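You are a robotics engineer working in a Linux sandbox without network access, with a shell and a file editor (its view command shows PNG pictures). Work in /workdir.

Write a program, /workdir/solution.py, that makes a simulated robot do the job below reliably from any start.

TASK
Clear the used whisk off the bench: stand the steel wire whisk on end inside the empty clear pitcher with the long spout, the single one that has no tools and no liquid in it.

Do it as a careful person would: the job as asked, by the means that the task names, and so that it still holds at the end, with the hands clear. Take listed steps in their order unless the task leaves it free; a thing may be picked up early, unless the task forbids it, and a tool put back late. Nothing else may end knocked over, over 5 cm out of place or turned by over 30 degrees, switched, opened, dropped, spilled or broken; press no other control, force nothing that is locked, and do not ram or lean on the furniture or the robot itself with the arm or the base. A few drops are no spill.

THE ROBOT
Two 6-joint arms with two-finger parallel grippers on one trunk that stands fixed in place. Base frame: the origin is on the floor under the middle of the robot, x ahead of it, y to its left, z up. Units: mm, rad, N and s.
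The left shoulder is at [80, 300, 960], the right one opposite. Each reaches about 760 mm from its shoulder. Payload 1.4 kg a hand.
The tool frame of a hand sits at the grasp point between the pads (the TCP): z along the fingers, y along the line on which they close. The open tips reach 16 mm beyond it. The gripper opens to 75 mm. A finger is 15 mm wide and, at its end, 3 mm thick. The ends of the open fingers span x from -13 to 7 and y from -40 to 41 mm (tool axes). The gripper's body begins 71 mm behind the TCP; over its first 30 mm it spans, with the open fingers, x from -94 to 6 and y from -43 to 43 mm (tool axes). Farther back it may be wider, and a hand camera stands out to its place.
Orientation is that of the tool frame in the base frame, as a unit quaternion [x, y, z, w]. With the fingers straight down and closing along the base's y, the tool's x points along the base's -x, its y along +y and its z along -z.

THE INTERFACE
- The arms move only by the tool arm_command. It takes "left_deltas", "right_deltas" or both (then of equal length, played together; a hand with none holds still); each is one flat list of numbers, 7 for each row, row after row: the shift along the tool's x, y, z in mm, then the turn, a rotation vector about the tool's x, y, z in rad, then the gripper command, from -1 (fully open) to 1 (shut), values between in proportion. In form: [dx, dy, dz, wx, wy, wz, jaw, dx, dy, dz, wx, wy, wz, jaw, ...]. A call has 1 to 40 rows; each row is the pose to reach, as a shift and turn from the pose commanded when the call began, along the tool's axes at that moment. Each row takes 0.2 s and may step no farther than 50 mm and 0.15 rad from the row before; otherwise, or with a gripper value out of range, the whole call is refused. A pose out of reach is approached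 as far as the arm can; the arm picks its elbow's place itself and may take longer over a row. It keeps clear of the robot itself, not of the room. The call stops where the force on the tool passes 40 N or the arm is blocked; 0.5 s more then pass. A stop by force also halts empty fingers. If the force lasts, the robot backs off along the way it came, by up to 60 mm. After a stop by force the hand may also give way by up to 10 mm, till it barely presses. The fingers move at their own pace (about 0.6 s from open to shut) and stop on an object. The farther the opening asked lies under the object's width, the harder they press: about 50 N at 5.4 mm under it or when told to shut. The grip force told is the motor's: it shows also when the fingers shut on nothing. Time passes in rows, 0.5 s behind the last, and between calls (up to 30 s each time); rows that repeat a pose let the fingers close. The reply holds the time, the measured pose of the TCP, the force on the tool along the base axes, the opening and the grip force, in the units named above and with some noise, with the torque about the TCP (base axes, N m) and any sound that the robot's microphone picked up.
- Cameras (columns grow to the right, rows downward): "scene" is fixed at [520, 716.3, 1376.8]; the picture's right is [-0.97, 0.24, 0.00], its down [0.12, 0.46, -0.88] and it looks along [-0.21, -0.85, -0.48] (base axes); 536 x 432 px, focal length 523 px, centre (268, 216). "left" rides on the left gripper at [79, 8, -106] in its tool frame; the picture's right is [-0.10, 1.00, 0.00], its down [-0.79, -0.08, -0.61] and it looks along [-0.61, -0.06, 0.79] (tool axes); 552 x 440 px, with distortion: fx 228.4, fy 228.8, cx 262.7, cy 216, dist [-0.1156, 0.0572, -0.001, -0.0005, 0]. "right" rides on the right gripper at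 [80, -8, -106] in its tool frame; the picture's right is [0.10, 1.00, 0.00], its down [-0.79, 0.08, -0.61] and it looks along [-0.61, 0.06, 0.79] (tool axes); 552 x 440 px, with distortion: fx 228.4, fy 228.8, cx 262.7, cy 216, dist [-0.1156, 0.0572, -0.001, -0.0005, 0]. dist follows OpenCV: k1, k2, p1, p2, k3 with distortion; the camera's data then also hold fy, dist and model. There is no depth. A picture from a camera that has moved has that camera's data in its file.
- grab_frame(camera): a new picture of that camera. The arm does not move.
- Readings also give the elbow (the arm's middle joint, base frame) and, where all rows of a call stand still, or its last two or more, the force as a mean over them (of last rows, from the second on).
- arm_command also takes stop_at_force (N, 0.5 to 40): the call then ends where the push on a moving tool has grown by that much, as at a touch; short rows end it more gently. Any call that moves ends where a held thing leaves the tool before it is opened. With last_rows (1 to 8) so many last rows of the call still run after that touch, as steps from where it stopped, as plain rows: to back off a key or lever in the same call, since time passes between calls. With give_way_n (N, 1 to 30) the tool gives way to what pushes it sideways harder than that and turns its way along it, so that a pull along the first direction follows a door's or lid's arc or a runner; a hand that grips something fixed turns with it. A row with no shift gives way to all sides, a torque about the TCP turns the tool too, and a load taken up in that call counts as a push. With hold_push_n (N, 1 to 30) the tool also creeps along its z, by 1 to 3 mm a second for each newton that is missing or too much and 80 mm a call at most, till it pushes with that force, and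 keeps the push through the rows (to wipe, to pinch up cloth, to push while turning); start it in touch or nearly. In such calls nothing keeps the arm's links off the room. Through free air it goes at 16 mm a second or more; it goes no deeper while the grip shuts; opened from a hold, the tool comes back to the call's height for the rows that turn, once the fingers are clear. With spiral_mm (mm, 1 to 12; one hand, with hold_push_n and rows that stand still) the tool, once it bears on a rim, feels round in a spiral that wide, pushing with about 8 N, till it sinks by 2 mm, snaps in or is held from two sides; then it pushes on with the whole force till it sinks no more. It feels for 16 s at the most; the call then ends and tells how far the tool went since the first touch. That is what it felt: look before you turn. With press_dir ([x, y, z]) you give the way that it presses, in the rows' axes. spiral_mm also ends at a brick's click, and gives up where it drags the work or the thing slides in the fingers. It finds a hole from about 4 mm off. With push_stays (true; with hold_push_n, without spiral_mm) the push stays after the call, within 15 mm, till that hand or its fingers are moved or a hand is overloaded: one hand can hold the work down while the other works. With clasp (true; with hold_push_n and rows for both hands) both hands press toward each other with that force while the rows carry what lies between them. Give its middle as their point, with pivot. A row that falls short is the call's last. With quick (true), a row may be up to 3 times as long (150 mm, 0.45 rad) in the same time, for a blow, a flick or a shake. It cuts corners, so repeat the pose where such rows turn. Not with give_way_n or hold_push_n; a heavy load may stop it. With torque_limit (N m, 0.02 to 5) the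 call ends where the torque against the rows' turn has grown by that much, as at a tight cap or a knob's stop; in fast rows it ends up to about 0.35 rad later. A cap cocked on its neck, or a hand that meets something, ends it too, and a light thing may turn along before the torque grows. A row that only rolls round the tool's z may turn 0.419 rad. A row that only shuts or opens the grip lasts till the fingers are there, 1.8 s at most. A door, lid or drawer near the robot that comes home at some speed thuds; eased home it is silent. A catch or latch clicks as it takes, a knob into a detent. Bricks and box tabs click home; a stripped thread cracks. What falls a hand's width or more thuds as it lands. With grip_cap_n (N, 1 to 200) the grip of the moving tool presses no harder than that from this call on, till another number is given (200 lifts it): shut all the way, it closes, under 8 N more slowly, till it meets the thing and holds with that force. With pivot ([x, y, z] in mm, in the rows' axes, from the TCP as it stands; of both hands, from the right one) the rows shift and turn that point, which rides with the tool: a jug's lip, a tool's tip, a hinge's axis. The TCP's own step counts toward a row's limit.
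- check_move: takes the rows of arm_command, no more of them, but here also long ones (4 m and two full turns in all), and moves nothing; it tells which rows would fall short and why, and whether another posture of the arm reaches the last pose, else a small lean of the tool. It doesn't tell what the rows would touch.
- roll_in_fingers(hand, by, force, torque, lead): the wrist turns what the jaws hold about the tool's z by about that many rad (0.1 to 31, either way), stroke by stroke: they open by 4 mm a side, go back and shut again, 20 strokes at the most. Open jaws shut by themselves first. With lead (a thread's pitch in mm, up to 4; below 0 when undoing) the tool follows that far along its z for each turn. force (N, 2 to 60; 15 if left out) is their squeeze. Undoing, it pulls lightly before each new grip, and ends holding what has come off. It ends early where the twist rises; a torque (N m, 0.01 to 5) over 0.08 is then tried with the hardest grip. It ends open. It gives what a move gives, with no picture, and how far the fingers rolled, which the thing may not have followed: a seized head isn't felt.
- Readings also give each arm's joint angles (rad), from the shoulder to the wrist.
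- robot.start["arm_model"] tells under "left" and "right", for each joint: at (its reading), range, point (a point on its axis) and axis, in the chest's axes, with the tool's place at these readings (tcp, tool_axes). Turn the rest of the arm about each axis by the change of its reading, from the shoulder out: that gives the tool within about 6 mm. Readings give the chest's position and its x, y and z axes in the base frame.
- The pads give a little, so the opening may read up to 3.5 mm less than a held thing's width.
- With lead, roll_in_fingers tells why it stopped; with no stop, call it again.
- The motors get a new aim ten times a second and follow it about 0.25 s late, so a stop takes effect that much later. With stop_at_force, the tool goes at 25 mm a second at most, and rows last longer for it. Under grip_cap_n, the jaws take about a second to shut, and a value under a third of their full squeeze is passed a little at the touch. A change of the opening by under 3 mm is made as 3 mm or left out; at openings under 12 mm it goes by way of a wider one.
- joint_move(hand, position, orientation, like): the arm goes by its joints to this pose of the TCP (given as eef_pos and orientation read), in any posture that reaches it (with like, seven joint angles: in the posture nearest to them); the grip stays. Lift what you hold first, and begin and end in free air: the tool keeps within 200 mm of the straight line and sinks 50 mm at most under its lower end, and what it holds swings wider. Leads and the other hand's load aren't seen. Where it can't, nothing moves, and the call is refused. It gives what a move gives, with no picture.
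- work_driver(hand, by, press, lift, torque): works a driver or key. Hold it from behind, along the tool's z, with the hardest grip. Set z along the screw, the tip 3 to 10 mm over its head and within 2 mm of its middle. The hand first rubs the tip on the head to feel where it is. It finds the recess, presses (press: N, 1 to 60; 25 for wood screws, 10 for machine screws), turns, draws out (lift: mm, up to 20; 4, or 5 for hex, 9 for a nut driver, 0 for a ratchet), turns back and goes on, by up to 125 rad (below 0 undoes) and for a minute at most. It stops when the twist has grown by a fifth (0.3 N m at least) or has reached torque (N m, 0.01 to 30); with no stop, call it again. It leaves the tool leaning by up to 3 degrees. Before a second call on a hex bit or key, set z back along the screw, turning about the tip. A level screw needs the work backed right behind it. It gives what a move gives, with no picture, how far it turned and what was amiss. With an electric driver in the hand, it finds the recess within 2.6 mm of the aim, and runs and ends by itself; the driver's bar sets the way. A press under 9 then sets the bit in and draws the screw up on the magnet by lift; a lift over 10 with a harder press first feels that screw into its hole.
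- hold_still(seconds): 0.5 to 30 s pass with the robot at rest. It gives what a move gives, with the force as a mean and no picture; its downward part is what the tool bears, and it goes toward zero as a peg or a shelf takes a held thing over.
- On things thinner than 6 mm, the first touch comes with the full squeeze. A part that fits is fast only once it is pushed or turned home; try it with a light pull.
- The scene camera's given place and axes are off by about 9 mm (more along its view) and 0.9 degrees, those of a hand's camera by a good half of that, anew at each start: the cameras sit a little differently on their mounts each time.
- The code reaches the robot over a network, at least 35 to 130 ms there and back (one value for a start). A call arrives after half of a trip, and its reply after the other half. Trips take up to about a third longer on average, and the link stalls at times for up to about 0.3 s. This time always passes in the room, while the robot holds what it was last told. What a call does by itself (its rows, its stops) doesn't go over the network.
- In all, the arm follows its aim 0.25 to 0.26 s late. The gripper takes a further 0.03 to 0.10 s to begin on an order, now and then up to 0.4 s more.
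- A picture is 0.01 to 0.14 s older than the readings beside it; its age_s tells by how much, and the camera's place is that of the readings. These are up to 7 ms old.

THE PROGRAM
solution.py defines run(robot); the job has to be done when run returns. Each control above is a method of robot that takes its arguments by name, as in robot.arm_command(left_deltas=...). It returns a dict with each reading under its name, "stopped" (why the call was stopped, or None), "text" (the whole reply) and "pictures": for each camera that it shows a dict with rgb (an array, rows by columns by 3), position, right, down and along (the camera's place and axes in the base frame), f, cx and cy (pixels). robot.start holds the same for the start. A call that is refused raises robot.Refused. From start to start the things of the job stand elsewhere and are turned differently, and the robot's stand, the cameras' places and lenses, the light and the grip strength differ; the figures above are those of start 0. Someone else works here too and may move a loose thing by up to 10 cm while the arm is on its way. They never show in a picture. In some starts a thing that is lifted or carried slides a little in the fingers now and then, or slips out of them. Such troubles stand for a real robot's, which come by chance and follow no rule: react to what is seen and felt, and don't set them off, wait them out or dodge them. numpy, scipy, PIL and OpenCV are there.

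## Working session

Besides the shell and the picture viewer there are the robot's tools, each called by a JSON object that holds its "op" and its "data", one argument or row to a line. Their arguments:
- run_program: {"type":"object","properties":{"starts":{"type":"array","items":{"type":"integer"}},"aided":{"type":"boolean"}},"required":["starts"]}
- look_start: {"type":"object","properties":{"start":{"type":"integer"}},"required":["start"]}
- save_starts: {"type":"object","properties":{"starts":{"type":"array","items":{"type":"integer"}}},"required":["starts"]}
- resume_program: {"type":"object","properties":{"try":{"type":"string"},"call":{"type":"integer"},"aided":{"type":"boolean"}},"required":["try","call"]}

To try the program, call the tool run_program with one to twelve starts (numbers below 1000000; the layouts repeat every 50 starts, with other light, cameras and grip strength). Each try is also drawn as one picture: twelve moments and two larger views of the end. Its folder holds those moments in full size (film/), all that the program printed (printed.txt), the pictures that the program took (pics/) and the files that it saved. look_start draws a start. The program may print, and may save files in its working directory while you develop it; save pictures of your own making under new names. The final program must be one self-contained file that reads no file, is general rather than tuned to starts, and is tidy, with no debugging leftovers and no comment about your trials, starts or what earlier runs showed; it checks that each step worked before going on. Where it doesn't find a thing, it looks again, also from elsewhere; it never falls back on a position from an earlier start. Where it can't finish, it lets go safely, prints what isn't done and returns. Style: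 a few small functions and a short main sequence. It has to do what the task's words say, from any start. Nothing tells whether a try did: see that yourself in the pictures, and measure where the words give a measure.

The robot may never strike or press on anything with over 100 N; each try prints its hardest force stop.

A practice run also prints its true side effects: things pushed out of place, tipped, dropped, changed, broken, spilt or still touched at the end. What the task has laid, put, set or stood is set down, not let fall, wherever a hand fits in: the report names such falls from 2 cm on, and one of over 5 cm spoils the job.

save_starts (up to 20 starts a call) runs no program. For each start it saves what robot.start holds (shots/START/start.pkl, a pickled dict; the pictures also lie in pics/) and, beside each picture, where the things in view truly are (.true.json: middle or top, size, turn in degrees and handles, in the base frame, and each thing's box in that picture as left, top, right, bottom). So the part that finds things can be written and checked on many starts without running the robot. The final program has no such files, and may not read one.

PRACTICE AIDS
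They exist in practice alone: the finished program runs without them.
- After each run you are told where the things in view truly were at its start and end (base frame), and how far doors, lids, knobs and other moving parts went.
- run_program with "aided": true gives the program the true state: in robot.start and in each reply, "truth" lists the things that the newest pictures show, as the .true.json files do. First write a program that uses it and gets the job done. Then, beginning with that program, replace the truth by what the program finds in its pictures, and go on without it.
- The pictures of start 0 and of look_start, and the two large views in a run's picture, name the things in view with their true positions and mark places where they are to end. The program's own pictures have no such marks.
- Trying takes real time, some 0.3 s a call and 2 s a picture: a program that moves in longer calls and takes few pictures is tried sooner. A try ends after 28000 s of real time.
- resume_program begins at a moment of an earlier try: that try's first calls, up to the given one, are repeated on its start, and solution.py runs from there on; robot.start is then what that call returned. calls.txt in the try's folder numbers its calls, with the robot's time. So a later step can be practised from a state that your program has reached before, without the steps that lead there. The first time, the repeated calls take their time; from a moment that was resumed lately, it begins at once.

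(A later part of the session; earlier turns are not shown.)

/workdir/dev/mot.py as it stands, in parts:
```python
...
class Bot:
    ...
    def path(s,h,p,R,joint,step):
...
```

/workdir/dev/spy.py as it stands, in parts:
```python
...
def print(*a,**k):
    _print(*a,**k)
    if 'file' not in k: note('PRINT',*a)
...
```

{"op": "run_program", "data": {
  "starts": [362,363,364,365,366,367,368,369,370,371,372,373]
}}

```text
start 362: the program ran to its end; ended at 124 s after 91 calls; force stops 0; side effects: none; picture: runs/025_start362/film.png
truly, at the start (base frame, mm): whisk middle [549.0, 51.0, 912.0], turned -16.0 degrees; tall pitcher top [460.0, -152.0, 904.0], turned -142.0 degrees; batter jug middle [465.0, 620.0, 980.0], turned -70.0 degrees; long spout pitcher middle [447.0, -163.0, 974.0], turned -142.0 degrees
truly, at the end (base frame, mm): whisk middle [500.0, -122.0, 1017.0], turned 48.0 degrees; tall pitcher top [460.0, -152.0, 904.0], turned -142.0 degrees; long spout pitcher middle [447.0, -163.0, 974.0], turned -142.0 degrees; batter jug middle [465.0, 620.0, 980.0], turned -70.0 degrees
truly, parts that move: blender button slides from 0 (shut) to 2 (open) mm: -0 at the start, -0 to -0 on the way, -0 at the end; scoop release wire turns from 0 (shut) to 2 (open) degrees: -0 at the start, -0 to -0 on the way, -0 at the end; thermometer button slides from 0 (shut) to 2 (open) mm: -0 at the start, -0 to -0 on the way, -0 at the end
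The whisk stands in the pitcher.

start 363: the program ran to its end; ended at 135 s after 107 calls; force stops 0; side effects: none; picture: runs/025_start363/film.png
truly, at the start (base frame, mm): whisk middle [493.0, 397.0, 912.0], turned 45.0 degrees; tall pitcher top [437.0, -51.0, 904.0], turned 160.0 degrees; colour cup middle [650.0, -510.0, 939.0], turned -90.0 degrees; batter jug middle [465.0, 870.0, 980.0], turned -70.0 degrees
truly, at the end (base frame, mm): whisk middle [442.0, -99.0, 1016.0], turned -99.0 degrees; tall pitcher top [437.0, -51.0, 904.0], turned 160.0 degrees; long spout pitcher middle [421.0, -45.0, 974.0], turned 160.0 degrees
truly, parts that move: blender button slides from 0 (shut) to 2 (open) mm: -0 at the start, -0 to -0 on the way, -0 at the end
The whisk stands in the pitcher.

start 364: the program ran to its end; ended at 142 s after 108 calls; force stops 0; side effects: none; picture: runs/025_start364/film.png
truly, at the start (base frame, mm): whisk middle [466.0, 156.0, 912.0], turned 37.0 degrees; tall pitcher top [542.0, -209.0, 904.0], turned -13.0 degrees; long spout pitcher middle [559.0, -213.0, 974.0], turned -13.0 degrees
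truly, at the end (base frame, mm): whisk middle [496.0, -217.0, 1014.0], turned -172.0 degrees; tall pitcher top [542.0, -209.0, 904.0], turned -13.0 degrees; long spout pitcher middle [558.0, -213.0, 974.0], turned -13.0 degrees
truly, parts that move: blender button slides from 0 (shut) to 2 (open) mm: -0 at the start, -0 to -0 on the way, -0 at the end; scoop release wire turns from 0 (shut) to 2 (open) degrees: -0 at the start, -0 to -0 on the way, -0 at the end
The whisk stands in the pitcher.

start 365: the program ran to its end; ended at 127 s after 102 calls; force stops 0; side effects: none; picture: runs/025_start365/film.png
truly, at the start (base frame, mm): whisk middle [508.0, 225.0, 912.0], turned -74.0 degrees; tall pitcher top [456.0, -34.0, 904.0], turned -57.0 degrees; long spout pitcher middle [465.0, -48.0, 974.0], turned -57.0 degrees; colour cup middle [650.0, -560.0, 939.0], turned -90.0 degrees
truly, at the end (base frame, mm): whisk middle [437.0, 9.0, 1015.0], turned 126.0 degrees; tall pitcher top [456.0, -34.0, 904.0], turned -57.0 degrees; long spout pitcher middle [465.0, -48.0, 974.0], turned -57.0 degrees
truly, parts that move: scoop release wire turns from 0 (shut) to 2 (open) degrees: -0 at the start, -0 to -0 on the way, -0 at the end; blender button slides from 0 (shut) to 2 (open) mm: -0 at the start, -0 to -0 on the way, -0 at the end
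The whisk stands in the pitcher.

start 366: the program ran to its end; ended at 138 s after 100 calls; force stops 0; side effects: none; picture: runs/025_start366/film.png
truly, at the start (base frame, mm): whisk middle [572.0, 93.0, 912.0], turned -109.0 degrees; tall pitcher top [618.0, -205.0, 904.0], turned 140.0 degrees; long spout pitcher middle [605.0, -194.0, 974.0], turned 140.0 degrees
truly, at the end (base frame, mm): whisk middle [640.0, -250.0, 1016.0], turned -76.0 degrees; tall pitcher top [618.0, -205.0, 904.0], turned 140.0 degrees; long spout pitcher middle [605.0, -194.0, 974.0], turned 140.0 degrees
The whisk stands in the pitcher.

start 367: the program ran to its end; ended at 120 s after 87 calls; force stops 0; side effects: none; picture: runs/025_start367/film.png
truly, at the start (base frame, mm): whisk middle [562.0, 212.0, 912.0], turned 132.0 degrees; tall pitcher top [635.0, -269.0, 904.0], turned 14.0 degrees; long spout pitcher middle [652.0, -265.0, 974.0], turned 14.0 degrees; batter jug middle [615.0, 670.0, 980.0], turned -70.0 degrees
truly, at the end (base frame, mm): whisk middle [589.0, -270.0, 1014.0], turned 177.0 degrees; tall pitcher top [635.0, -269.0, 904.0], turned 14.0 degrees; long spout pitcher middle [652.0, -265.0, 974.0], turned 14.0 degrees
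truly, parts that move: blender button slides from 0 (shut) to 2 (open) mm: -0 at the start, -0 to -0 on the way, -0 at the end; thermometer button slides from 0 (shut) to 2 (open) mm: -0 at the start, -0 to -0 on the way, -0 at the end
The whisk stands in the pitcher.

start 368: the program ran to its end; ended at 120 s after 88 calls; force stops 0; side effects: none; picture: runs/025_start368/film.png
truly, at the start (base frame, mm): whisk middle [556.0, 248.0, 912.0], turned 55.0 degrees; tall pitcher top [529.0, -70.0, 904.0], turned -165.0 degrees; long spout pitcher middle [513.0, -74.0, 974.0], turned -165.0 degrees
truly, at the end (base frame, mm): whisk middle [579.0, -78.0, 1017.0], turned -16.0 degrees; tall pitcher top [529.0, -70.0, 904.0], turned -165.0 degrees; long spout pitcher middle [513.0, -74.0, 974.0], turned -165.0 degrees
truly, parts that move: blender button slides from 0 (shut) to 2 (open) mm: -0 at the start, -0 to -0 on the way, -0 at the end
The whisk stands in the pitcher.

start 369: the program ran to its end; ended at 128 s after 97 calls; force stops 0; side effects: none; picture: runs/025_start369/film.png
truly, at the start (base frame, mm): whisk middle [474.0, 248.0, 912.0], turned -139.0 degrees; tall pitcher top [515.0, -22.0, 904.0], turned -121.0 degrees; long spout pitcher middle [506.0, -37.0, 974.0], turned -121.0 degrees; colour cup middle [650.0, -510.0, 939.0], turned -90.0 degrees
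truly, at the end (base frame, mm): whisk middle [532.0, 23.0, 1016.0], turned 72.0 degrees; tall pitcher top [515.0, -22.0, 904.0], turned -121.0 degrees; long spout pitcher middle [506.0, -37.0, 974.0], turned -121.0 degrees
truly, parts that move: scoop release wire turns from 0 (shut) to 2 (open) degrees: -0 at the start, -0 to -0 on the way, -0 at the end
The whisk stands in the pitcher.

start 370: the program ran to its end; ended at 167 s after 129 calls; force stops 0; side effects: none; picture: runs/025_start370/film.png
truly, at the start (base frame, mm): whisk middle [522.0, 29.0, 912.0], turned -86.0 degrees; tall pitcher top [710.0, -100.0, 904.0], turned 0.0 degrees; long spout pitcher middle [727.0, -100.0, 974.0], turned 0.0 degrees
truly, at the end (base frame, mm): whisk middle [662.0, -100.0, 1015.0], turned -173.0 degrees; tall pitcher top [710.0, -100.0, 904.0], turned 0.0 degrees
truly, parts that move: mister head slides from 0 (shut) to 7 (open) mm: -0 at the start, -0 to -0 on the way, -0 at the end; scoop release wire turns from 0 (shut) to 2 (open) degrees: -0 at the start, -0 to -0 on the way, -0 at the end
Setback: the whisk left the left hand
The whisk stands in the pitcher.

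start 371: the program ran to its end; ended at 134 s after 98 calls; force stops 0; side effects: none; picture: runs/025_start371/film.png
truly, at the start (base frame, mm): whisk middle [456.0, 230.0, 912.0], turned 56.0 degrees; tall pitcher top [543.0, -259.0, 904.0], turned 105.0 degrees; long spout pitcher middle [539.0, -243.0, 974.0], turned 105.0 degrees
truly, at the end (base frame, mm): whisk middle [525.0, -303.0, 1015.0], turned -124.0 degrees; tall pitcher top [543.0, -259.0, 904.0], turned 105.0 degrees; long spout pitcher middle [539.0, -243.0, 974.0], turned 105.0 degrees
truly, parts that move: blender button slides from 0 (shut) to 2 (open) mm: -0 at the start, -0 to -0 on the way, -0 at the end
The whisk stands in the pitcher.

start 372: the program ran to its end; ended at 127 s after 96 calls; force stops 0; side effects: none; picture: runs/025_start372/film.png
truly, at the start (base frame, mm): whisk middle [563.0, 326.0, 912.0], turned 90.0 degrees; tall pitcher top [553.0, -48.0, 904.0], turned 78.0 degrees; colour cup middle [650.0, -460.0, 939.0], turned -90.0 degrees; long spout pitcher middle [556.0, -31.0, 974.0], turned 78.0 degrees; black spatula middle [709.0, 197.0, 905.0], turned 11.0 degrees
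truly, at the end (base frame, mm): whisk middle [544.0, -94.0, 1014.0], turned -112.0 degrees; tall pitcher top [553.0, -48.0, 904.0], turned 78.0 degrees; long spout pitcher middle [556.0, -31.0, 974.0], turned 78.0 degrees
truly, parts that move: blender button slides from 0 (shut) to 2 (open) mm: -0 at the start, -0 to -0 on the way, -0 at the end; scoop release wire turns from 0 (shut) to 2 (open) degrees: -0 at the start, -0 to -0 on the way, -0 at the end
The whisk stands in the pitcher.

start 373: the program ran to its end; ended at 180 s after 138 calls; force stops 0; side effects: none; picture: runs/025_start373/film.png
truly, at the start (base frame, mm): whisk middle [507.0, 145.0, 912.0], turned 117.0 degrees; tall pitcher top [560.0, -250.0, 904.0], turned 0.0 degrees; batter jug middle [465.0, 620.0, 980.0], turned -70.0 degrees; long spout pitcher middle [577.0, -250.0, 974.0], turned 0.0 degrees; infrared thermometer middle [710.0, 390.0, 916.0], turned -78.0 degrees
truly, at the end (base frame, mm): whisk middle [520.0, -249.0, 1011.0], turned 178.0 degrees; tall pitcher top [561.0, -250.0, 904.0], turned 0.0 degrees; long spout pitcher middle [578.0, -250.0, 974.0], turned 0.0 degrees; batter jug middle [465.0, 620.0, 980.0], turned -70.0 degrees
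truly, parts that move: blender button slides from 0 (shut) to 2 (open) mm: -0 at the start, -0 to -0 on the way, -0 at the end
Setback: the whisk left the left hand
The whisk stands in the pitcher.
```

View /workdir/runs/025_start373/film.png

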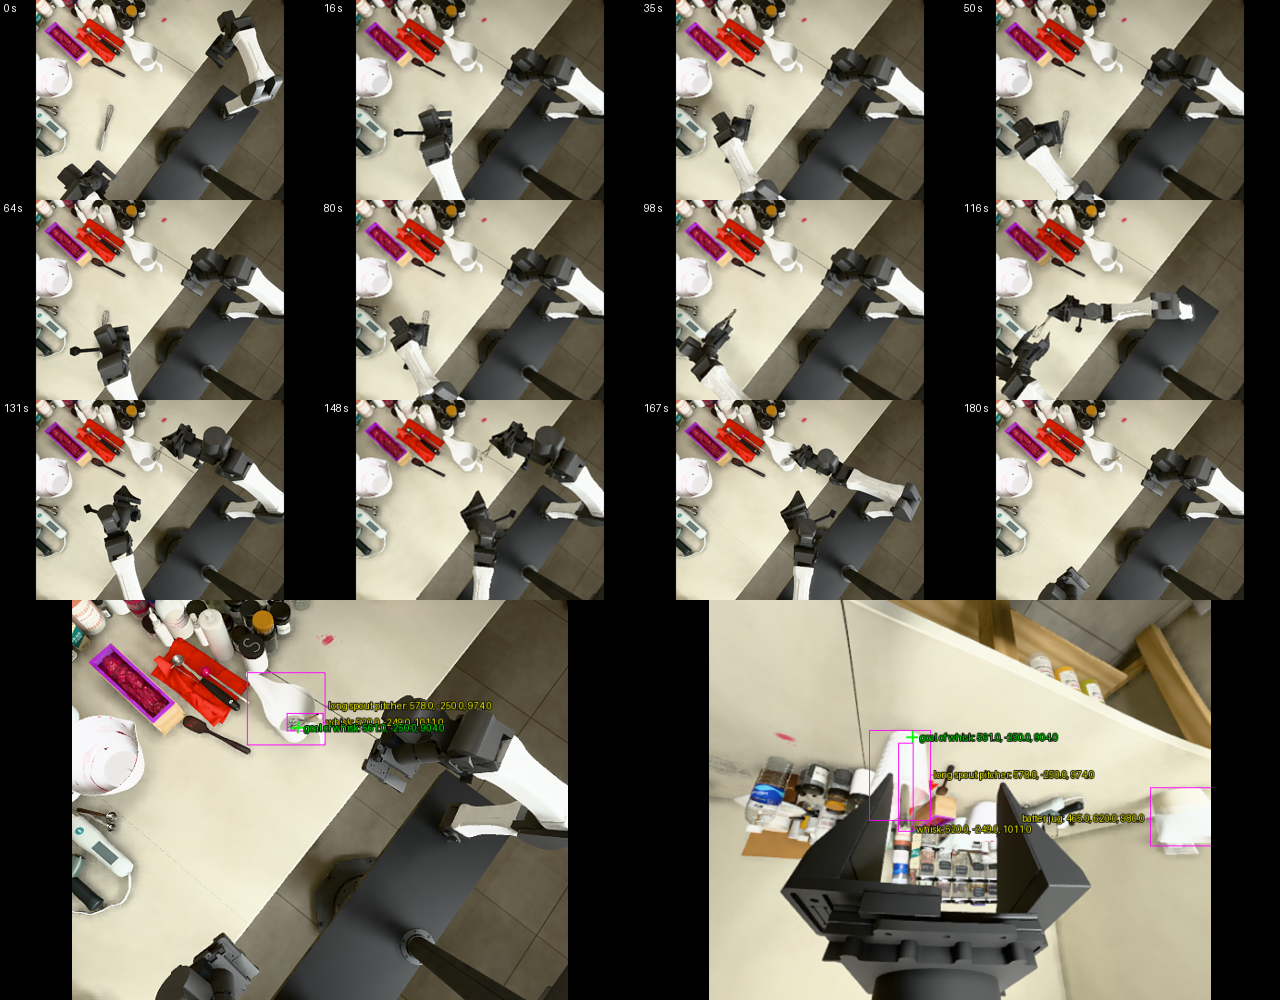

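{"op": "run_program", "data": {
  "starts": [374,375,376,377,378,379,380,381,382,383,384,385]
}}

```text
start 374: the program ran to its end; ended at 127 s after 92 calls; force stops 0; side effects: none; picture: runs/026_start374/film.png
truly, at the start (base frame, mm): whisk middle [674.0, 203.0, 912.0], turned 76.0 degrees; tall pitcher top [635.0, -209.0, 904.0], turned 141.0 degrees; long spout pitcher middle [622.0, -198.0, 974.0], turned 141.0 degrees
truly, at the end (base frame, mm): whisk middle [648.0, -255.0, 1016.0], turned -83.0 degrees; tall pitcher top [635.0, -209.0, 904.0], turned 141.0 degrees; long spout pitcher middle [622.0, -198.0, 974.0], turned 141.0 degrees
truly, parts that move: blender button slides from 0 (shut) to 2 (open) mm: -0 at the start, -0 to -0 on the way, -0 at the end
The whisk stands in the pitcher.

start 375: the program ran to its end; ended at 183 s after 136 calls; force stops 0; side effects: none; picture: runs/026_start375/film.png
truly, at the start (base frame, mm): whisk middle [446.0, 294.0, 912.0], turned 179.0 degrees; tall pitcher top [560.0, -50.0, 904.0], turned 0.0 degrees; colour cup middle [650.0, -560.0, 939.0], turned -90.0 degrees; long spout pitcher middle [577.0, -50.0, 974.0], turned 0.0 degrees
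truly, at the end (base frame, mm): whisk middle [513.0, -55.0, 1014.0], turned -175.0 degrees; tall pitcher top [560.0, -50.0, 904.0], turned 0.0 degrees; long spout pitcher middle [577.0, -50.0, 974.0], turned 0.0 degrees
truly, parts that move: blender button slides from 0 (shut) to 2 (open) mm: -0 at the start, -0 to -0 on the way, -0 at the end; scoop release wire turns from 0 (shut) to 2 (open) degrees: -0 at the start, -0 to -0 on the way, -0 at the end
Setback: the whisk left the left hand
The whisk stands in the pitcher.

start 376: the program ran to its end; ended at 142 s after 105 calls; force stops 0; side effects: none; picture: runs/026_start376/film.png
truly, at the start (base frame, mm): whisk middle [449.0, 410.0, 912.0], turned 114.0 degrees; tall pitcher top [459.0, 55.0, 904.0], turned 56.0 degrees; colour cup middle [650.0, -510.0, 939.0], turned -90.0 degrees; batter jug middle [465.0, 870.0, 980.0], turned -70.0 degrees
truly, at the end (base frame, mm): whisk middle [428.0, 19.0, 1016.0], turned -130.0 degrees; tall pitcher top [459.0, 55.0, 904.0], turned 56.0 degrees; long spout pitcher middle [469.0, 69.0, 974.0], turned 56.0 degrees
truly, parts that move: blender button slides from 0 (shut) to 2 (open) mm: -0 at the start, -0 to -0 on the way, -0 at the end
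The whisk stands in the pitcher.

start 377: the program ran to its end; ended at 121 s after 90 calls; force stops 0; side effects: none; picture: runs/026_start377/film.png
truly, at the start (base frame, mm): whisk middle [512.0, 255.0, 912.0], turned 114.0 degrees; tall pitcher top [521.0, -283.0, 904.0], turned -48.0 degrees; long spout pitcher middle [532.0, -296.0, 974.0], turned -48.0 degrees
truly, at the end (base frame, mm): whisk middle [484.0, -254.0, 1015.0], turned 153.0 degrees; tall pitcher top [521.0, -283.0, 904.0], turned -48.0 degrees; long spout pitcher middle [532.0, -296.0, 974.0], turned -48.0 degrees
truly, parts that move: blender button slides from 0 (shut) to 2 (open) mm: -0 at the start, -0 to -0 on the way, -0 at the end
The whisk stands in the pitcher.

start 378: the program ran to its end; ended at 132 s after 100 calls; force stops 0; side effects: none; picture: runs/026_start378/film.png
truly, at the start (base frame, mm): whisk middle [514.0, 224.0, 912.0], turned -59.0 degrees; tall pitcher top [566.0, -191.0, 904.0], turned -97.0 degrees; long spout pitcher middle [564.0, -208.0, 974.0], turned -97.0 degrees; colour cup middle [650.0, -560.0, 939.0], turned -90.0 degrees
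truly, at the end (base frame, mm): whisk middle [585.0, -146.0, 1017.0], turned 84.0 degrees; tall pitcher top [566.0, -191.0, 904.0], turned -97.0 degrees; long spout pitcher middle [564.0, -208.0, 974.0], turned -97.0 degrees
truly, parts that move: scoop release wire turns from 0 (shut) to 2 (open) degrees: -0 at the start, -0 to -0 on the way, -0 at the end
The whisk stands in the pitcher.

start 379: the program ran to its end; ended at 167 s after 135 calls; force stops 0; side effects: none; picture: runs/026_start379/film.png
truly, at the start (base frame, mm): whisk middle [520.0, 364.0, 912.0], turned 0.0 degrees; tall pitcher top [560.0, 0.0, 904.0], turned 0.0 degrees; colour cup middle [650.0, -510.0, 939.0], turned -90.0 degrees; batter jug middle [465.0, 870.0, 980.0], turned -70.0 degrees
truly, at the end (base frame, mm): whisk middle [516.0, -19.0, 1015.0], turned -153.0 degrees; tall pitcher top [560.0, 0.0, 904.0], turned 0.0 degrees; long spout pitcher middle [577.0, 0.0, 974.0], turned 0.0 degrees
truly, parts that move: blender button slides from 0 (shut) to 2 (open) mm: -0 at the start, -0 to -0 on the way, -0 at the end
Setback: the whisk left the left hand
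The whisk stands in the pitcher.

start 380: the program ran to its end; ended at 128 s after 96 calls; force stops 0; side effects: none; picture: runs/026_start380/film.png
truly, at the start (base frame, mm): whisk middle [408.0, 90.0, 912.0], turned -90.0 degrees; tall pitcher top [522.0, 75.0, 904.0], turned 96.0 degrees; long spout pitcher middle [520.0, 92.0, 974.0], turned 96.0 degrees; colour cup middle [650.0, -560.0, 939.0], turned -90.0 degrees
truly, at the end (base frame, mm): whisk middle [538.0, 29.0, 1016.0], turned -89.0 degrees; tall pitcher top [522.0, 75.0, 904.0], turned 96.0 degrees; long spout pitcher middle [520.0, 92.0, 974.0], turned 96.0 degrees
The whisk stands in the pitcher.

start 381: the program ran to its end; ended at 110 s after 87 calls; force stops 0; side effects: none; picture: runs/026_start381/film.png
truly, at the start (base frame, mm): whisk middle [402.0, 105.0, 912.0], turned -79.0 degrees; tall pitcher top [560.0, -50.0, 904.0], turned 0.0 degrees; colour cup middle [650.0, -560.0, 939.0], turned -90.0 degrees; long spout pitcher middle [577.0, -50.0, 974.0], turned 0.0 degrees
truly, at the end (base frame, mm): whisk middle [515.0, -56.0, 1014.0], turned -170.0 degrees; tall pitcher top [560.0, -50.0, 904.0], turned 0.0 degrees; long spout pitcher middle [577.0, -50.0, 974.0], turned 0.0 degrees
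The whisk stands in the pitcher.

start 382: the program ran to its end; ended at 111 s after 86 calls; force stops 0; side effects: none; picture: runs/026_start382/film.png
truly, at the start (base frame, mm): whisk middle [560.0, 103.0, 912.0], turned -87.0 degrees; tall pitcher top [523.0, -233.0, 904.0], turned -144.0 degrees; long spout pitcher middle [509.0, -243.0, 974.0], turned -144.0 degrees; colour cup middle [650.0, -610.0, 939.0], turned -90.0 degrees
truly, at the end (base frame, mm): whisk middle [538.0, -193.0, 1012.0], turned 96.0 degrees; tall pitcher top [523.0, -233.0, 904.0], turned -144.0 degrees; long spout pitcher middle [509.0, -243.0, 974.0], turned -144.0 degrees
truly, parts that move: scoop release wire turns from 0 (shut) to 2 (open) degrees: -0 at the start, -0 to -0 on the way, -0 at the end; blender button slides from 0 (shut) to 2 (open) mm: -0 at the start, -0 to -0 on the way, -0 at the end
The whisk stands in the pitcher.

start 383: the program ran to its end; ended at 140 s after 104 calls; force stops 0; side effects: none; picture: runs/026_start383/film.png
truly, at the start (base frame, mm): whisk middle [478.0, 211.0, 912.0], turned 105.0 degrees; tall pitcher top [461.0, -97.0, 904.0], turned 169.0 degrees; long spout pitcher middle [444.0, -94.0, 974.0], turned 169.0 degrees; colour cup middle [650.0, -560.0, 939.0], turned -90.0 degrees
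truly, at the end (base frame, mm): whisk middle [513.0, -106.0, 1017.0], turned -13.0 degrees; tall pitcher top [464.0, -96.0, 904.0], turned 169.0 degrees; long spout pitcher middle [447.0, -92.0, 974.0], turned 169.0 degrees
truly, parts that move: mister head slides from 0 (shut) to 7 (open) mm: -0 at the start, -0 to -0 on the way, -0 at the end
The whisk stands in the pitcher.

start 384: the program ran to its end; ended at 159 s after 121 calls; force stops 0; side effects: none; picture: runs/026_start384/film.png
truly, at the start (base frame, mm): whisk middle [483.0, 216.0, 912.0], turned 161.0 degrees; tall pitcher top [516.0, -76.0, 904.0], turned -53.0 degrees; long spout pitcher middle [526.0, -90.0, 974.0], turned -53.0 degrees; colour cup middle [700.0, -510.0, 939.0], turned -90.0 degrees
truly, at the end (base frame, mm): whisk middle [476.0, -52.0, 1014.0], turned 153.0 degrees; tall pitcher top [516.0, -76.0, 904.0], turned -53.0 degrees; long spout pitcher middle [526.0, -90.0, 974.0], turned -53.0 degrees
Setback: the whisk left the left hand
The whisk stands in the pitcher.

start 385: the program ran to its end; ended at 183 s after 143 calls; force stops 0; side effects: none; picture: runs/026_start385/film.png
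truly, at the start (base frame, mm): whisk middle [463.0, 27.0, 912.0], turned 94.0 degrees; tall pitcher top [560.0, -250.0, 904.0], turned 0.0 degrees; batter jug middle [465.0, 620.0, 980.0], turned -70.0 degrees; long spout pitcher middle [577.0, -250.0, 974.0], turned 0.0 degrees; infrared thermometer middle [710.0, 390.0, 916.0], turned -78.0 degrees
truly, at the end (base frame, mm): whisk middle [518.0, -267.0, 1014.0], turned -168.0 degrees; tall pitcher top [560.0, -250.0, 904.0], turned 0.0 degrees; long spout pitcher middle [577.0, -250.0, 974.0], turned 0.0 degrees; batter jug middle [465.0, 620.0, 980.0], turned -70.0 degrees
truly, parts that move: blender button slides from 0 (shut) to 2 (open) mm: -0 at the start, -0 to -0 on the way, -0 at the end
Setback: the whisk left the left hand
The whisk stands in the pitcher.
```

{"op": "run_program", "data": {
  "starts": [386,387,388,389,390,391,392,393,394,395,396,397]
}}

```text
start 386: the program ran to its end; ended at 186 s after 139 calls; force stops 0; side effects: none; picture: runs/027_start386/film.png
truly, at the start (base frame, mm): whisk middle [521.0, 316.0, 912.0], turned 138.0 degrees; tall pitcher top [476.0, -100.0, 904.0], turned -107.0 degrees; long spout pitcher middle [471.0, -116.0, 974.0], turned -107.0 degrees
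truly, at the end (base frame, mm): whisk middle [435.0, -78.0, 1014.0], turned 156.0 degrees; tall pitcher top [476.0, -100.0, 904.0], turned -108.0 degrees; long spout pitcher middle [471.0, -116.0, 974.0], turned -108.0 degrees
truly, parts that move: blender button slides from 0 (shut) to 2 (open) mm: -0 at the start, -0 to -0 on the way, -0 at the end
Setback: the whisk left the left hand
The whisk stands in the pitcher.

start 387: the program ran to its end; ended at 143 s after 107 calls; force stops 0; side effects: none; picture: runs/027_start387/film.png
truly, at the start (base frame, mm): whisk middle [468.0, 14.0, 912.0], turned -97.0 degrees; tall pitcher top [610.0, -50.0, 904.0], turned 0.0 degrees; long spout pitcher middle [627.0, -50.0, 974.0], turned 0.0 degrees
truly, at the end (base frame, mm): whisk middle [577.0, -84.0, 1014.0], turned -141.0 degrees; tall pitcher top [610.0, -50.0, 904.0], turned 0.0 degrees; long spout pitcher middle [627.0, -50.0, 974.0], turned 0.0 degrees
truly, parts that move: scoop release wire turns from 0 (shut) to 2 (open) degrees: -0 at the start, -0 to -0 on the way, -0 at the end
The whisk stands in the pitcher.

start 388: the program ran to its end; ended at 130 s after 96 calls; force stops 0; side effects: none; picture: runs/027_start388/film.png
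truly, at the start (base frame, mm): whisk middle [591.0, 90.0, 912.0], turned 35.0 degrees; tall pitcher top [562.0, -270.0, 904.0], turned -149.0 degrees; batter jug middle [465.0, 620.0, 980.0], turned -70.0 degrees; long spout pitcher middle [547.0, -279.0, 974.0], turned -149.0 degrees; infrared thermometer middle [710.0, 390.0, 916.0], turned -78.0 degrees
truly, at the end (base frame, mm): whisk middle [588.0, -228.0, 1017.0], turned 58.0 degrees; tall pitcher top [562.0, -270.0, 904.0], turned -149.0 degrees; long spout pitcher middle [547.0, -279.0, 974.0], turned -149.0 degrees; batter jug middle [465.0, 620.0, 980.0], turned -70.0 degrees
truly, parts that move: blender button slides from 0 (shut) to 2 (open) mm: -0 at the start, -0 to -0 on the way, -0 at the end; thermometer button slides from 0 (shut) to 2 (open) mm: -0 at the start, -0 to -0 on the way, -0 at the end
The whisk stands in the pitcher.

start 389: the program ran to its end; ended at 131 s after 97 calls; force stops 0; side effects: none; picture: runs/027_start389/film.png
truly, at the start (base frame, mm): whisk middle [427.0, 112.0, 911.0], turned -169.0 degrees; tall pitcher top [560.0, -50.0, 904.0], turned 0.0 degrees; colour cup middle [650.0, -560.0, 939.0], turned -90.0 degrees; long spout pitcher middle [577.0, -50.0, 974.0], turned 0.0 degrees
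truly, at the end (base frame, mm): whisk middle [514.0, -72.0, 1017.0], turned -156.0 degrees; tall pitcher top [559.0, -50.0, 904.0], turned 0.0 degrees; long spout pitcher middle [576.0, -50.0, 974.0], turned 0.0 degrees
truly, parts that move: blender button slides from 0 (shut) to 2 (open) mm: -0 at the start, -0 to -0 on the way, -0 at the end; scoop release wire turns from 0 (shut) to 2 (open) degrees: -0 at the start, -0 to -0 on the way, -0 at the end
The whisk stands in the pitcher.

start 390: the program ran to its end; ended at 128 s after 93 calls; force stops 0; side effects: none; picture: runs/027_start390/film.png
truly, at the start (base frame, mm): whisk middle [563.0, 437.0, 912.0], turned 77.0 degrees; tall pitcher top [610.0, -50.0, 904.0], turned 0.0 degrees; batter jug middle [515.0, 820.0, 980.0], turned -70.0 degrees; long spout pitcher middle [627.0, -50.0, 974.0], turned 0.0 degrees
truly, at the end (base frame, mm): whisk middle [563.0, -55.0, 1015.0], turned -171.0 degrees; tall pitcher top [610.0, -50.0, 904.0], turned 0.0 degrees; long spout pitcher middle [627.0, -50.0, 974.0], turned 0.0 degrees
truly, parts that move: blender button slides from 0 (shut) to 2 (open) mm: -0 at the start, -0 to -0 on the way, -0 at the end; scoop release wire turns from 0 (shut) to 2 (open) degrees: -0 at the start, -0 to -0 on the way, -0 at the end
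The whisk stands in the pitcher.

start 391: the program ran to its end; ended at 116 s after 90 calls; force stops 0; side effects: none; picture: runs/027_start391/film.png
truly, at the start (base frame, mm): whisk middle [436.0, 32.0, 912.0], turned -142.0 degrees; tall pitcher top [560.0, -250.0, 904.0], turned 0.0 degrees; batter jug middle [465.0, 620.0, 980.0], turned -70.0 degrees; long spout pitcher middle [577.0, -250.0, 974.0], turned 0.0 degrees; infrared thermometer middle [710.0, 390.0, 916.0], turned -78.0 degrees
truly, at the end (base frame, mm): whisk middle [514.0, -253.0, 1014.0], turned -177.0 degrees; tall pitcher top [559.0, -250.0, 904.0], turned 0.0 degrees; long spout pitcher middle [576.0, -250.0, 974.0], turned 0.0 degrees; batter jug middle [465.0, 620.0, 980.0], turned -70.0 degrees
The whisk stands in the pitcher.

start 392: the program ran to its end; ended at 120 s after 88 calls; force stops 0; side effects: none; picture: runs/027_start392/film.png
truly, at the start (base frame, mm): whisk middle [384.0, 198.0, 912.0], turned 107.0 degrees; tall pitcher top [524.0, -75.0, 904.0], turned -165.0 degrees; long spout pitcher middle [508.0, -79.0, 974.0], turned -165.0 degrees; colour cup middle [650.0, -560.0, 939.0], turned -90.0 degrees
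truly, at the end (base frame, mm): whisk middle [572.0, -88.0, 1017.0], turned -23.0 degrees; tall pitcher top [524.0, -75.0, 904.0], turned -165.0 degrees; long spout pitcher middle [508.0, -79.0, 974.0], turned -165.0 degrees
The whisk stands in the pitcher.

start 393: the program ran to its end; ended at 131 s after 98 calls; force stops 0; side effects: none; picture: runs/027_start393/film.png
truly, at the start (base frame, mm): whisk middle [406.0, 158.0, 912.0], turned -141.0 degrees; tall pitcher top [560.0, -50.0, 904.0], turned 0.0 degrees; colour cup middle [650.0, -560.0, 939.0], turned -90.0 degrees; long spout pitcher middle [577.0, -50.0, 974.0], turned 0.0 degrees
truly, at the end (base frame, mm): whisk middle [514.0, -57.0, 1014.0], turned -168.0 degrees; tall pitcher top [560.0, -50.0, 904.0], turned 0.0 degrees; long spout pitcher middle [577.0, -50.0, 974.0], turned 0.0 degrees
truly, parts that move: scoop release wire turns from 0 (shut) to 2 (open) degrees: -0 at the start, -0 to -0 on the way, -0 at the end
The whisk stands in the pitcher.

start 394: the program ran to its end; ended at 114 s after 88 calls; force stops 0; side effects: none; picture: runs/027_start394/film.png
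truly, at the start (base frame, mm): whisk middle [618.0, 151.0, 912.0], turned -67.0 degrees; tall pitcher top [593.0, -190.0, 904.0], turned -161.0 degrees; long spout pitcher middle [577.0, -196.0, 974.0], turned -161.0 degrees
truly, at the end (base frame, mm): whisk middle [615.0, -147.0, 1016.0], turned 67.0 degrees; tall pitcher top [593.0, -190.0, 904.0], turned -161.0 degrees; long spout pitcher middle [577.0, -196.0, 974.0], turned -161.0 degrees
The whisk stands in the pitcher.

start 395: the program ran to its end; ended at 136 s after 108 calls; force stops 0; side effects: none; picture: runs/027_start395/film.png
truly, at the start (base frame, mm): whisk middle [537.0, 282.0, 912.0], turned -78.0 degrees; tall pitcher top [520.0, -92.0, 904.0], turned 6.0 degrees; colour cup middle [650.0, -510.0, 939.0], turned -90.0 degrees
truly, at the end (base frame, mm): whisk middle [474.0, -102.0, 1015.0], turned -166.0 degrees; tall pitcher top [520.0, -92.0, 904.0], turned 6.0 degrees; long spout pitcher middle [537.0, -90.0, 974.0], turned 6.0 degrees
truly, parts that move: blender button slides from 0 (shut) to 2 (open) mm: -0 at the start, -0 to -0 on the way, -0 at the end; scoop release wire turns from 0 (shut) to 2 (open) degrees: -0 at the start, -0 to -0 on the way, -0 at the end
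The whisk stands in the pitcher.

start 396: the program ran to its end; ended at 136 s after 103 calls; force stops 0; side effects: none; picture: runs/027_start396/film.png
truly, at the start (base frame, mm): whisk middle [525.0, 80.0, 912.0], turned -95.0 degrees; tall pitcher top [689.0, -139.0, 904.0], turned 40.0 degrees; long spout pitcher middle [702.0, -128.0, 974.0], turned 40.0 degrees
truly, at the end (base frame, mm): whisk middle [643.0, -153.0, 1015.0], turned -163.0 degrees; tall pitcher top [689.0, -139.0, 904.0], turned 40.0 degrees
The whisk stands in the pitcher.

start 397: the program ran to its end; ended at 119 s after 87 calls; force stops 0; side effects: none; picture: runs/027_start397/film.png
truly, at the start (base frame, mm): whisk middle [382.0, 339.0, 912.0], turned 86.0 degrees; tall pitcher top [560.0, 0.0, 904.0], turned 0.0 degrees; long spout pitcher middle [577.0, 0.0, 974.0], turned 0.0 degrees; colour cup middle [650.0, -510.0, 939.0], turned -90.0 degrees
truly, at the end (base frame, mm): whisk middle [526.0, -32.0, 1014.0], turned -141.0 degrees; tall pitcher top [560.0, 0.0, 904.0], turned 0.0 degrees; long spout pitcher middle [577.0, 0.0, 974.0], turned 0.0 degrees
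truly, parts that move: scoop release wire turns from 0 (shut) to 2 (open) degrees: -0 at the start, -0 to -0 on the way, -0 at the end
The whisk stands in the pitcher.
```

{"op": "run_program", "data": {
  "starts": [398,399,400,401,402,403,404,405,406,407,408,409]
}}

```text
start 398: the program ran to its end; ended at 112 s after 87 calls; force stops 0; side effects: none; picture: runs/028_start398/film.png
truly, at the start (base frame, mm): whisk middle [473.0, 202.0, 912.0], turned 176.0 degrees; tall pitcher top [533.0, -161.0, 904.0], turned 166.0 degrees; long spout pitcher middle [517.0, -157.0, 974.0], turned 166.0 degrees; colour cup middle [650.0, -560.0, 939.0], turned -90.0 degrees
truly, at the end (base frame, mm): whisk middle [577.0, -178.0, 1015.0], turned -24.0 degrees; tall pitcher top [533.0, -161.0, 904.0], turned 166.0 degrees; long spout pitcher middle [517.0, -157.0, 974.0], turned 166.0 degrees
truly, parts that move: blender button slides from 0 (shut) to 2 (open) mm: -0 at the start, -0 to -0 on the way, -0 at the end; scoop release wire turns from 0 (shut) to 2 (open) degrees: -0 at the start, -0 to -0 on the way, -0 at the end
The whisk stands in the pitcher.

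start 399: the program ran to its end; ended at 130 s after 96 calls; force stops 0; side effects: none; picture: runs/028_start399/film.png
truly, at the start (base frame, mm): whisk middle [469.0, 100.0, 912.0], turned -177.0 degrees; tall pitcher top [496.0, -119.0, 904.0], turned -131.0 degrees; long spout pitcher middle [485.0, -132.0, 974.0], turned -131.0 degrees
truly, at the end (base frame, mm): whisk middle [518.0, -76.0, 1016.0], turned 62.0 degrees; tall pitcher top [496.0, -119.0, 904.0], turned -132.0 degrees; long spout pitcher middle [485.0, -132.0, 974.0], turned -132.0 degrees
truly, parts that move: blender button slides from 0 (shut) to 2 (open) mm: -0 at the start, -0 to -0 on the way, -0 at the end
The whisk stands in the pitcher.

start 400: the program ran to its end; ended at 424 s after 293 calls; force stops 0; side effects: none; picture: runs/028_start400/film.png
truly, at the start (base frame, mm): whisk middle [501.0, 196.0, 912.0], turned -75.0 degrees; tall pitcher top [493.0, -110.0, 904.0], turned 100.0 degrees; colour cup middle [650.0, -510.0, 939.0], turned -90.0 degrees; long spout pitcher middle [490.0, -93.0, 974.0], turned 100.0 degrees
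truly, at the end (base frame, mm): whisk middle [484.0, -156.0, 1014.0], turned -114.0 degrees; tall pitcher top [493.0, -110.0, 904.0], turned 100.0 degrees; long spout pitcher middle [490.0, -93.0, 974.0], turned 100.0 degrees
truly, parts that move: scoop release wire turns from 0 (shut) to 2 (open) degrees: -0 at the start, -0 to -0 on the way, -0 at the end; blender button slides from 0 (shut) to 2 (open) mm: -0 at the start, -0 to -0 on the way, -0 at the end
Setback: the whisk is not seen over the pitcher's mouth
The whisk stands in the pitcher.

start 401: the program ran to its end; ended at 131 s after 97 calls; force stops 0; side effects: none; picture: runs/028_start401/film.png
truly, at the start (base frame, mm): whisk middle [603.0, 113.0, 912.0], turned -169.0 degrees; tall pitcher top [617.0, -296.0, 904.0], turned 16.0 degrees; long spout pitcher middle [633.0, -291.0, 974.0], turned 16.0 degrees; batter jug middle [615.0, 670.0, 980.0], turned -70.0 degrees
truly, at the end (base frame, mm): whisk middle [572.0, -281.0, 1015.0], turned 163.0 degrees; tall pitcher top [617.0, -296.0, 904.0], turned 16.0 degrees; long spout pitcher middle [634.0, -292.0, 974.0], turned 16.0 degrees
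The whisk stands in the pitcher.

start 402: the program ran to its end; ended at 120 s after 90 calls; force stops 0; side effects: none; picture: runs/028_start402/film.png
truly, at the start (base frame, mm): whisk middle [474.0, 155.0, 912.0], turned 154.0 degrees; tall pitcher top [522.0, -95.0, 904.0], turned 41.0 degrees; colour cup middle [650.0, -560.0, 939.0], turned -90.0 degrees
truly, at the end (base frame, mm): whisk middle [476.0, -110.0, 1015.0], turned -160.0 degrees; tall pitcher top [522.0, -95.0, 904.0], turned 41.0 degrees; long spout pitcher middle [535.0, -84.0, 974.0], turned 41.0 degrees
truly, parts that move: blender button slides from 0 (shut) to 2 (open) mm: -0 at the start, -0 to -0 on the way, -0 at the end; scoop release wire turns from 0 (shut) to 2 (open) degrees: -0 at the start, -0 to -0 on the way, -0 at the end
The whisk stands in the pitcher.

start 403: the program ran to its end; ended at 113 s after 92 calls; force stops 0; side effects: none; picture: runs/028_start403/film.png
truly, at the start (base frame, mm): whisk middle [549.0, 247.0, 912.0], turned 45.0 degrees; tall pitcher top [560.0, -50.0, 904.0], turned 0.0 degrees; colour cup middle [650.0, -560.0, 939.0], turned -90.0 degrees; long spout pitcher middle [577.0, -50.0, 974.0], turned 0.0 degrees
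truly, at the end (base frame, mm): whisk middle [515.0, -58.0, 1014.0], turned -172.0 degrees; tall pitcher top [560.0, -50.0, 904.0], turned 0.0 degrees; long spout pitcher middle [577.0, -50.0, 974.0], turned 0.0 degrees
truly, parts that move: blender button slides from 0 (shut) to 2 (open) mm: -0 at the start, -0 to -0 on the way, -0 at the end; thermometer button slides from 0 (shut) to 2 (open) mm: -0 at the start, -0 to -0 on the way, -0 at the end; scoop release wire turns from 0 (shut) to 2 (open) degrees: -0 at the start, -0 to -0 on the way, -0 at the end; mister head slides from 0 (shut) to 7 (open) mm: -0 at the start, -0 to -0 on the way, -0 at the end
The whisk stands in the pitcher.

start 404: the program ran to its end; ended at 247 s after 197 calls; force stops 0; side effects: none; picture: runs/028_start404/film.png
truly, at the start (base frame, mm): whisk middle [580.0, 166.0, 912.0], turned -15.0 degrees; tall pitcher top [560.0, -100.0, 904.0], turned 0.0 degrees
truly, at the end (base frame, mm): whisk middle [513.0, -105.0, 1015.0], turned -169.0 degrees; tall pitcher top [560.0, -100.0, 904.0], turned 0.0 degrees; long spout pitcher middle [577.0, -100.0, 974.0], turned 0.0 degrees
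truly, parts that move: blender button slides from 0 (shut) to 2 (open) mm: -0 at the start, -0 to -0 on the way, -0 at the end; scoop release wire turns from 0 (shut) to 2 (open) degrees: -0 at the start, -0 to -0 on the way, -0 at the end; thermometer button slides from 0 (shut) to 2 (open) mm: -0 at the start, -0 to -0 on the way, -0 at the end
Setback: the other hand did not get hold of the whisk
The whisk stands in the pitcher.

start 405: the program ran to its end; ended at 117 s after 87 calls; force stops 0; side effects: none; picture: runs/028_start405/film.png
truly, at the start (base frame, mm): whisk middle [475.0, 115.0, 912.0], turned 52.0 degrees; tall pitcher top [560.0, -250.0, 904.0], turned 0.0 degrees; batter jug middle [465.0, 620.0, 980.0], turned -70.0 degrees; long spout pitcher middle [577.0, -250.0, 974.0], turned 0.0 degrees; infrared thermometer middle [710.0, 390.0, 916.0], turned -78.0 degrees
truly, at the end (base frame, mm): whisk middle [520.0, -276.0, 1015.0], turned -148.0 degrees; tall pitcher top [560.0, -250.0, 904.0], turned 0.0 degrees; long spout pitcher middle [577.0, -250.0, 974.0], turned 0.0 degrees; batter jug middle [465.0, 620.0, 980.0], turned -70.0 degrees
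truly, parts that move: blender button slides from 0 (shut) to 2 (open) mm: -0 at the start, -0 to -0 on the way, -0 at the end; thermometer button slides from 0 (shut) to 2 (open) mm: -0 at the start, -0 to -0 on the way, -0 at the end
The whisk stands in the pitcher.

start 406: the program ran to its end; ended at 122 s after 91 calls; force stops 0; side effects: none; picture: runs/028_start406/film.png
truly, at the start (base frame, mm): whisk middle [587.0, 281.0, 912.0], turned 100.0 degrees; tall pitcher top [672.0, -254.0, 904.0], turned -173.0 degrees; long spout pitcher middle [655.0, -256.0, 974.0], turned -173.0 degrees; batter jug middle [615.0, 670.0, 980.0], turned -70.0 degrees
truly, at the end (base frame, mm): whisk middle [691.0, -210.0, 1016.0], turned 83.0 degrees; tall pitcher top [672.0, -254.0, 904.0], turned -173.0 degrees; long spout pitcher middle [655.0, -256.0, 974.0], turned -173.0 degrees
truly, parts that move: blender button slides from 0 (shut) to 2 (open) mm: -0 at the start, -0 to -0 on the way, -0 at the end
The whisk stands in the pitcher.

start 407: the program ran to its end; ended at 135 s after 99 calls; force stops 0; side effects: none; picture: runs/028_start407/film.png
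truly, at the start (base frame, mm): whisk middle [455.0, 177.0, 912.0], turned 166.0 degrees; tall pitcher top [560.0, 0.0, 904.0], turned 0.0 degrees; long spout pitcher middle [577.0, 0.0, 974.0], turned 0.0 degrees; colour cup middle [650.0, -510.0, 939.0], turned -90.0 degrees
truly, at the end (base frame, mm): whisk middle [522.0, -27.0, 1015.0], turned -146.0 degrees; tall pitcher top [560.0, 0.0, 904.0], turned 0.0 degrees; long spout pitcher middle [577.0, 0.0, 974.0], turned 0.0 degrees
truly, parts that move: scoop release wire turns from 0 (shut) to 2 (open) degrees: -0 at the start, -0 to -0 on the way, -0 at the end; blender button slides from 0 (shut) to 2 (open) mm: -0 at the start, -0 to -0 on the way, -0 at the end
The whisk stands in the pitcher.

start 408: the program ran to its end; ended at 266 s after 216 calls; force stops 0; side effects: none; picture: runs/028_start408/film.png
truly, at the start (base frame, mm): whisk middle [558.0, 346.0, 912.0], turned -2.0 degrees; tall pitcher top [568.0, -59.0, 904.0], turned -99.0 degrees; colour cup middle [650.0, -460.0, 939.0], turned -90.0 degrees; black spatula middle [709.0, 197.0, 905.0], turned 11.0 degrees
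truly, at the end (base frame, mm): whisk middle [530.0, -33.0, 1014.0], turned 158.0 degrees; tall pitcher top [568.0, -59.0, 904.0], turned -99.0 degrees; long spout pitcher middle [565.0, -76.0, 974.0], turned -99.0 degrees
truly, parts that move: blender button slides from 0 (shut) to 2 (open) mm: -0 at the start, -0 to -0 on the way, -0 at the end; scoop release wire turns from 0 (shut) to 2 (open) degrees: -0 at the start, -0 to -0 on the way, -0 at the end; thermometer button slides from 0 (shut) to 2 (open) mm: -0 at the start, -0 to -0 on the way, -0 at the end
Setback: the whisk's handle is not under the hand
Setback: the whisk left the left hand
Setback: the whisk's handle is not under the hand
Setback: the whisk left the left hand
The whisk stands in the pitcher.

start 409: the program ran to its end; ended at 120 s after 91 calls; force stops 0; side effects: none; picture: runs/028_start409/film.png
truly, at the start (base frame, mm): whisk middle [462.0, 160.0, 912.0], turned -81.0 degrees; tall pitcher top [560.0, -50.0, 904.0], turned 0.0 degrees; colour cup middle [650.0, -560.0, 939.0], turned -90.0 degrees; long spout pitcher middle [577.0, -50.0, 974.0], turned 0.0 degrees
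truly, at the end (base frame, mm): whisk middle [514.0, -54.0, 1014.0], turned -169.0 degrees; tall pitcher top [560.0, -50.0, 904.0], turned 0.0 degrees; long spout pitcher middle [577.0, -50.0, 974.0], turned 0.0 degrees
truly, parts that move: blender button slides from 0 (shut) to 2 (open) mm: -0 at the start, -0 to -0 on the way, -0 at the end; scoop release wire turns from 0 (shut) to 2 (open) degrees: -0 at the start, -0 to -0 on the way, -0 at the end
The whisk stands in the pitcher.
```

```bash
cd /workdir && ls runs/028_start400/pics | grep png | tr '\n' ' '; echo; ls runs/028_start404/pics | grep png | tr '\n' ' '; echo; ls runs/028_start408/pics | grep png | tr '\n' ' '; python - <<'EOF'
import cv2, numpy as np, glob, os
d='/workdir/runs/028_start400/pics/'
fs=sorted(glob.glob(d+'*.png'))
# the pictures taken with the whisk hovering: a left picture followed at once by a scene picture, every second such pair
pairs=[(a,b) for a,b in zip(fs,fs[1:]) if a.endswith('left.png') and b.endswith('scene.png') and int(os.path.basename(b)[:3])-int(os.path.basename(a)[:3])==1]
print([os.path.basename(a) for a,b in pairs])
sel=[a for a,b in pairs[1:12:2]]+[pairs[1][1],pairs[5][1]]
ims=[]
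for f in sel:
    im=cv2.resize(cv2.imread(f),(500,400));cv2.putText(im,os.path.basename(f),(5,20),0,0.6,(0,0,255),2);ims.append(im)
cv2.imwrite('/workdir/view/a.png',np.vstack([np.hstack(ims[k:k+4]) for k in range(0,8,4)]))
EOF
```

```text
000_left.png 000_right.png 000_scene.png 006_scene.png 007_left.png 008_right.png 012_left.png 016_left.png 017_scene.png 019_left.png 047_scene.png 053_right.png 056_right.png 061_right.png 070_scene.png 075_left.png 076_scene.png 080_left.png 081_scene.png 083_scene.png 088_left.png 089_scene.png 093_left.png 094_scene.png 096_scene.png 101_left.png 102_scene.png 106_left.png 107_scene.png 109_scene.png 114_left.png 115_scene.png 119_left.png 120_scene.png 122_scene.png 127_left.png 128_scene.png 132_left.png 133_scene.png 135_scene.png 140_left.png 141_scene.png 145_left.png 146_scene.png 164_scene.png 165_left.png 166_right.png 169_left.png 173_left.png 176_left.png 177_scene.png 179_left.png 181_left.png 206_scene.png 210_right.png 213_right.png 217_right.png 225_scene.png 229_left.png 230_scene.png 234_left.png 235_scene.png 237_scene.png 241_left.png 242_scene.png 246_left.png 247_scene.png 249_scene.png 253_left.png 254_scene.png 258_left.png 259_scene.png 261_scene.png 265_left.png 266_scene.png 270_left.png 271_scene.png 273_scene.png 277_left.png 278_scene.png 282_left.png 283_scene.png 285_scene.png 289_left.png 290_scene.png 294_left.png 295_scene.png 310_left.png 311_scene.png 318_scene.png 
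000_left.png 000_right.png 000_scene.png 006_scene.png 007_left.png 008_right.png 012_left.png 013_scene.png 015_left.png 020_left.png 024_left.png 052_scene.png 059_right.png 063_right.png 066_right.png 070_right.png 073_right.png 109_scene.png 110_left.png 111_right.png 115_left.png 116_scene.png 118_left.png 123_left.png 125_left.png 129_left.png 154_scene.png 160_right.png 162_right.png 166_right.png 174_scene.png 179_left.png 180_scene.png 184_left.png 185_scene.png 187_scene.png 191_left.png 192_scene.png 196_left.png 197_scene.png 216_left.png 217_scene.png 225_scene.png 
000_left.png 000_right.png 000_scene.png 006_scene.png 007_left.png 008_right.png 012_left.png 013_scene.png 015_left.png 018_left.png 020_left.png 024_left.png 029_scene.png 030_left.png 031_right.png 035_left.png 036_scene.png 038_left.png 043_left.png 046_left.png 076_scene.png 077_left.png 078_right.png 082_left.png 083_scene.png 085_left.png 088_left.png 090_left.png 093_left.png 098_scene.png 099_left.png 100_right.png 104_left.png 105_scene.png 107_left.png 136_scene.png 137_left.png 138_right.png 142_left.png 143_scene.png 145_left.png 148_left.png 173_scene.png 180_right.png 183_right.png 187_right.png 194_scene.png 198_left.png 199_scene.png 203_left.png 204_scene.png 206_scene.png 210_left.png 211_scene.png 215_left.png 216_scene.png 234_left.png 235_scene.png 243_scene.png ['016_left.png', '075_left.png', '080_left.png', '088_left.png', '093_left.png', '101_left.png', '106_left.png', '114_left.png', '119_left.png', '127_left.png', '132_left.png', '140_left.png', '145_left.png', '176_left.png', '229_left.png', '234_left.png', '241_left.png', '246_left.png', '253_left.png', '258_left.png', '265_left.png', '270_left.png', '277_left.png', '282_left.png', '289_left.png', '294_left.png', '310_left.png']
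```

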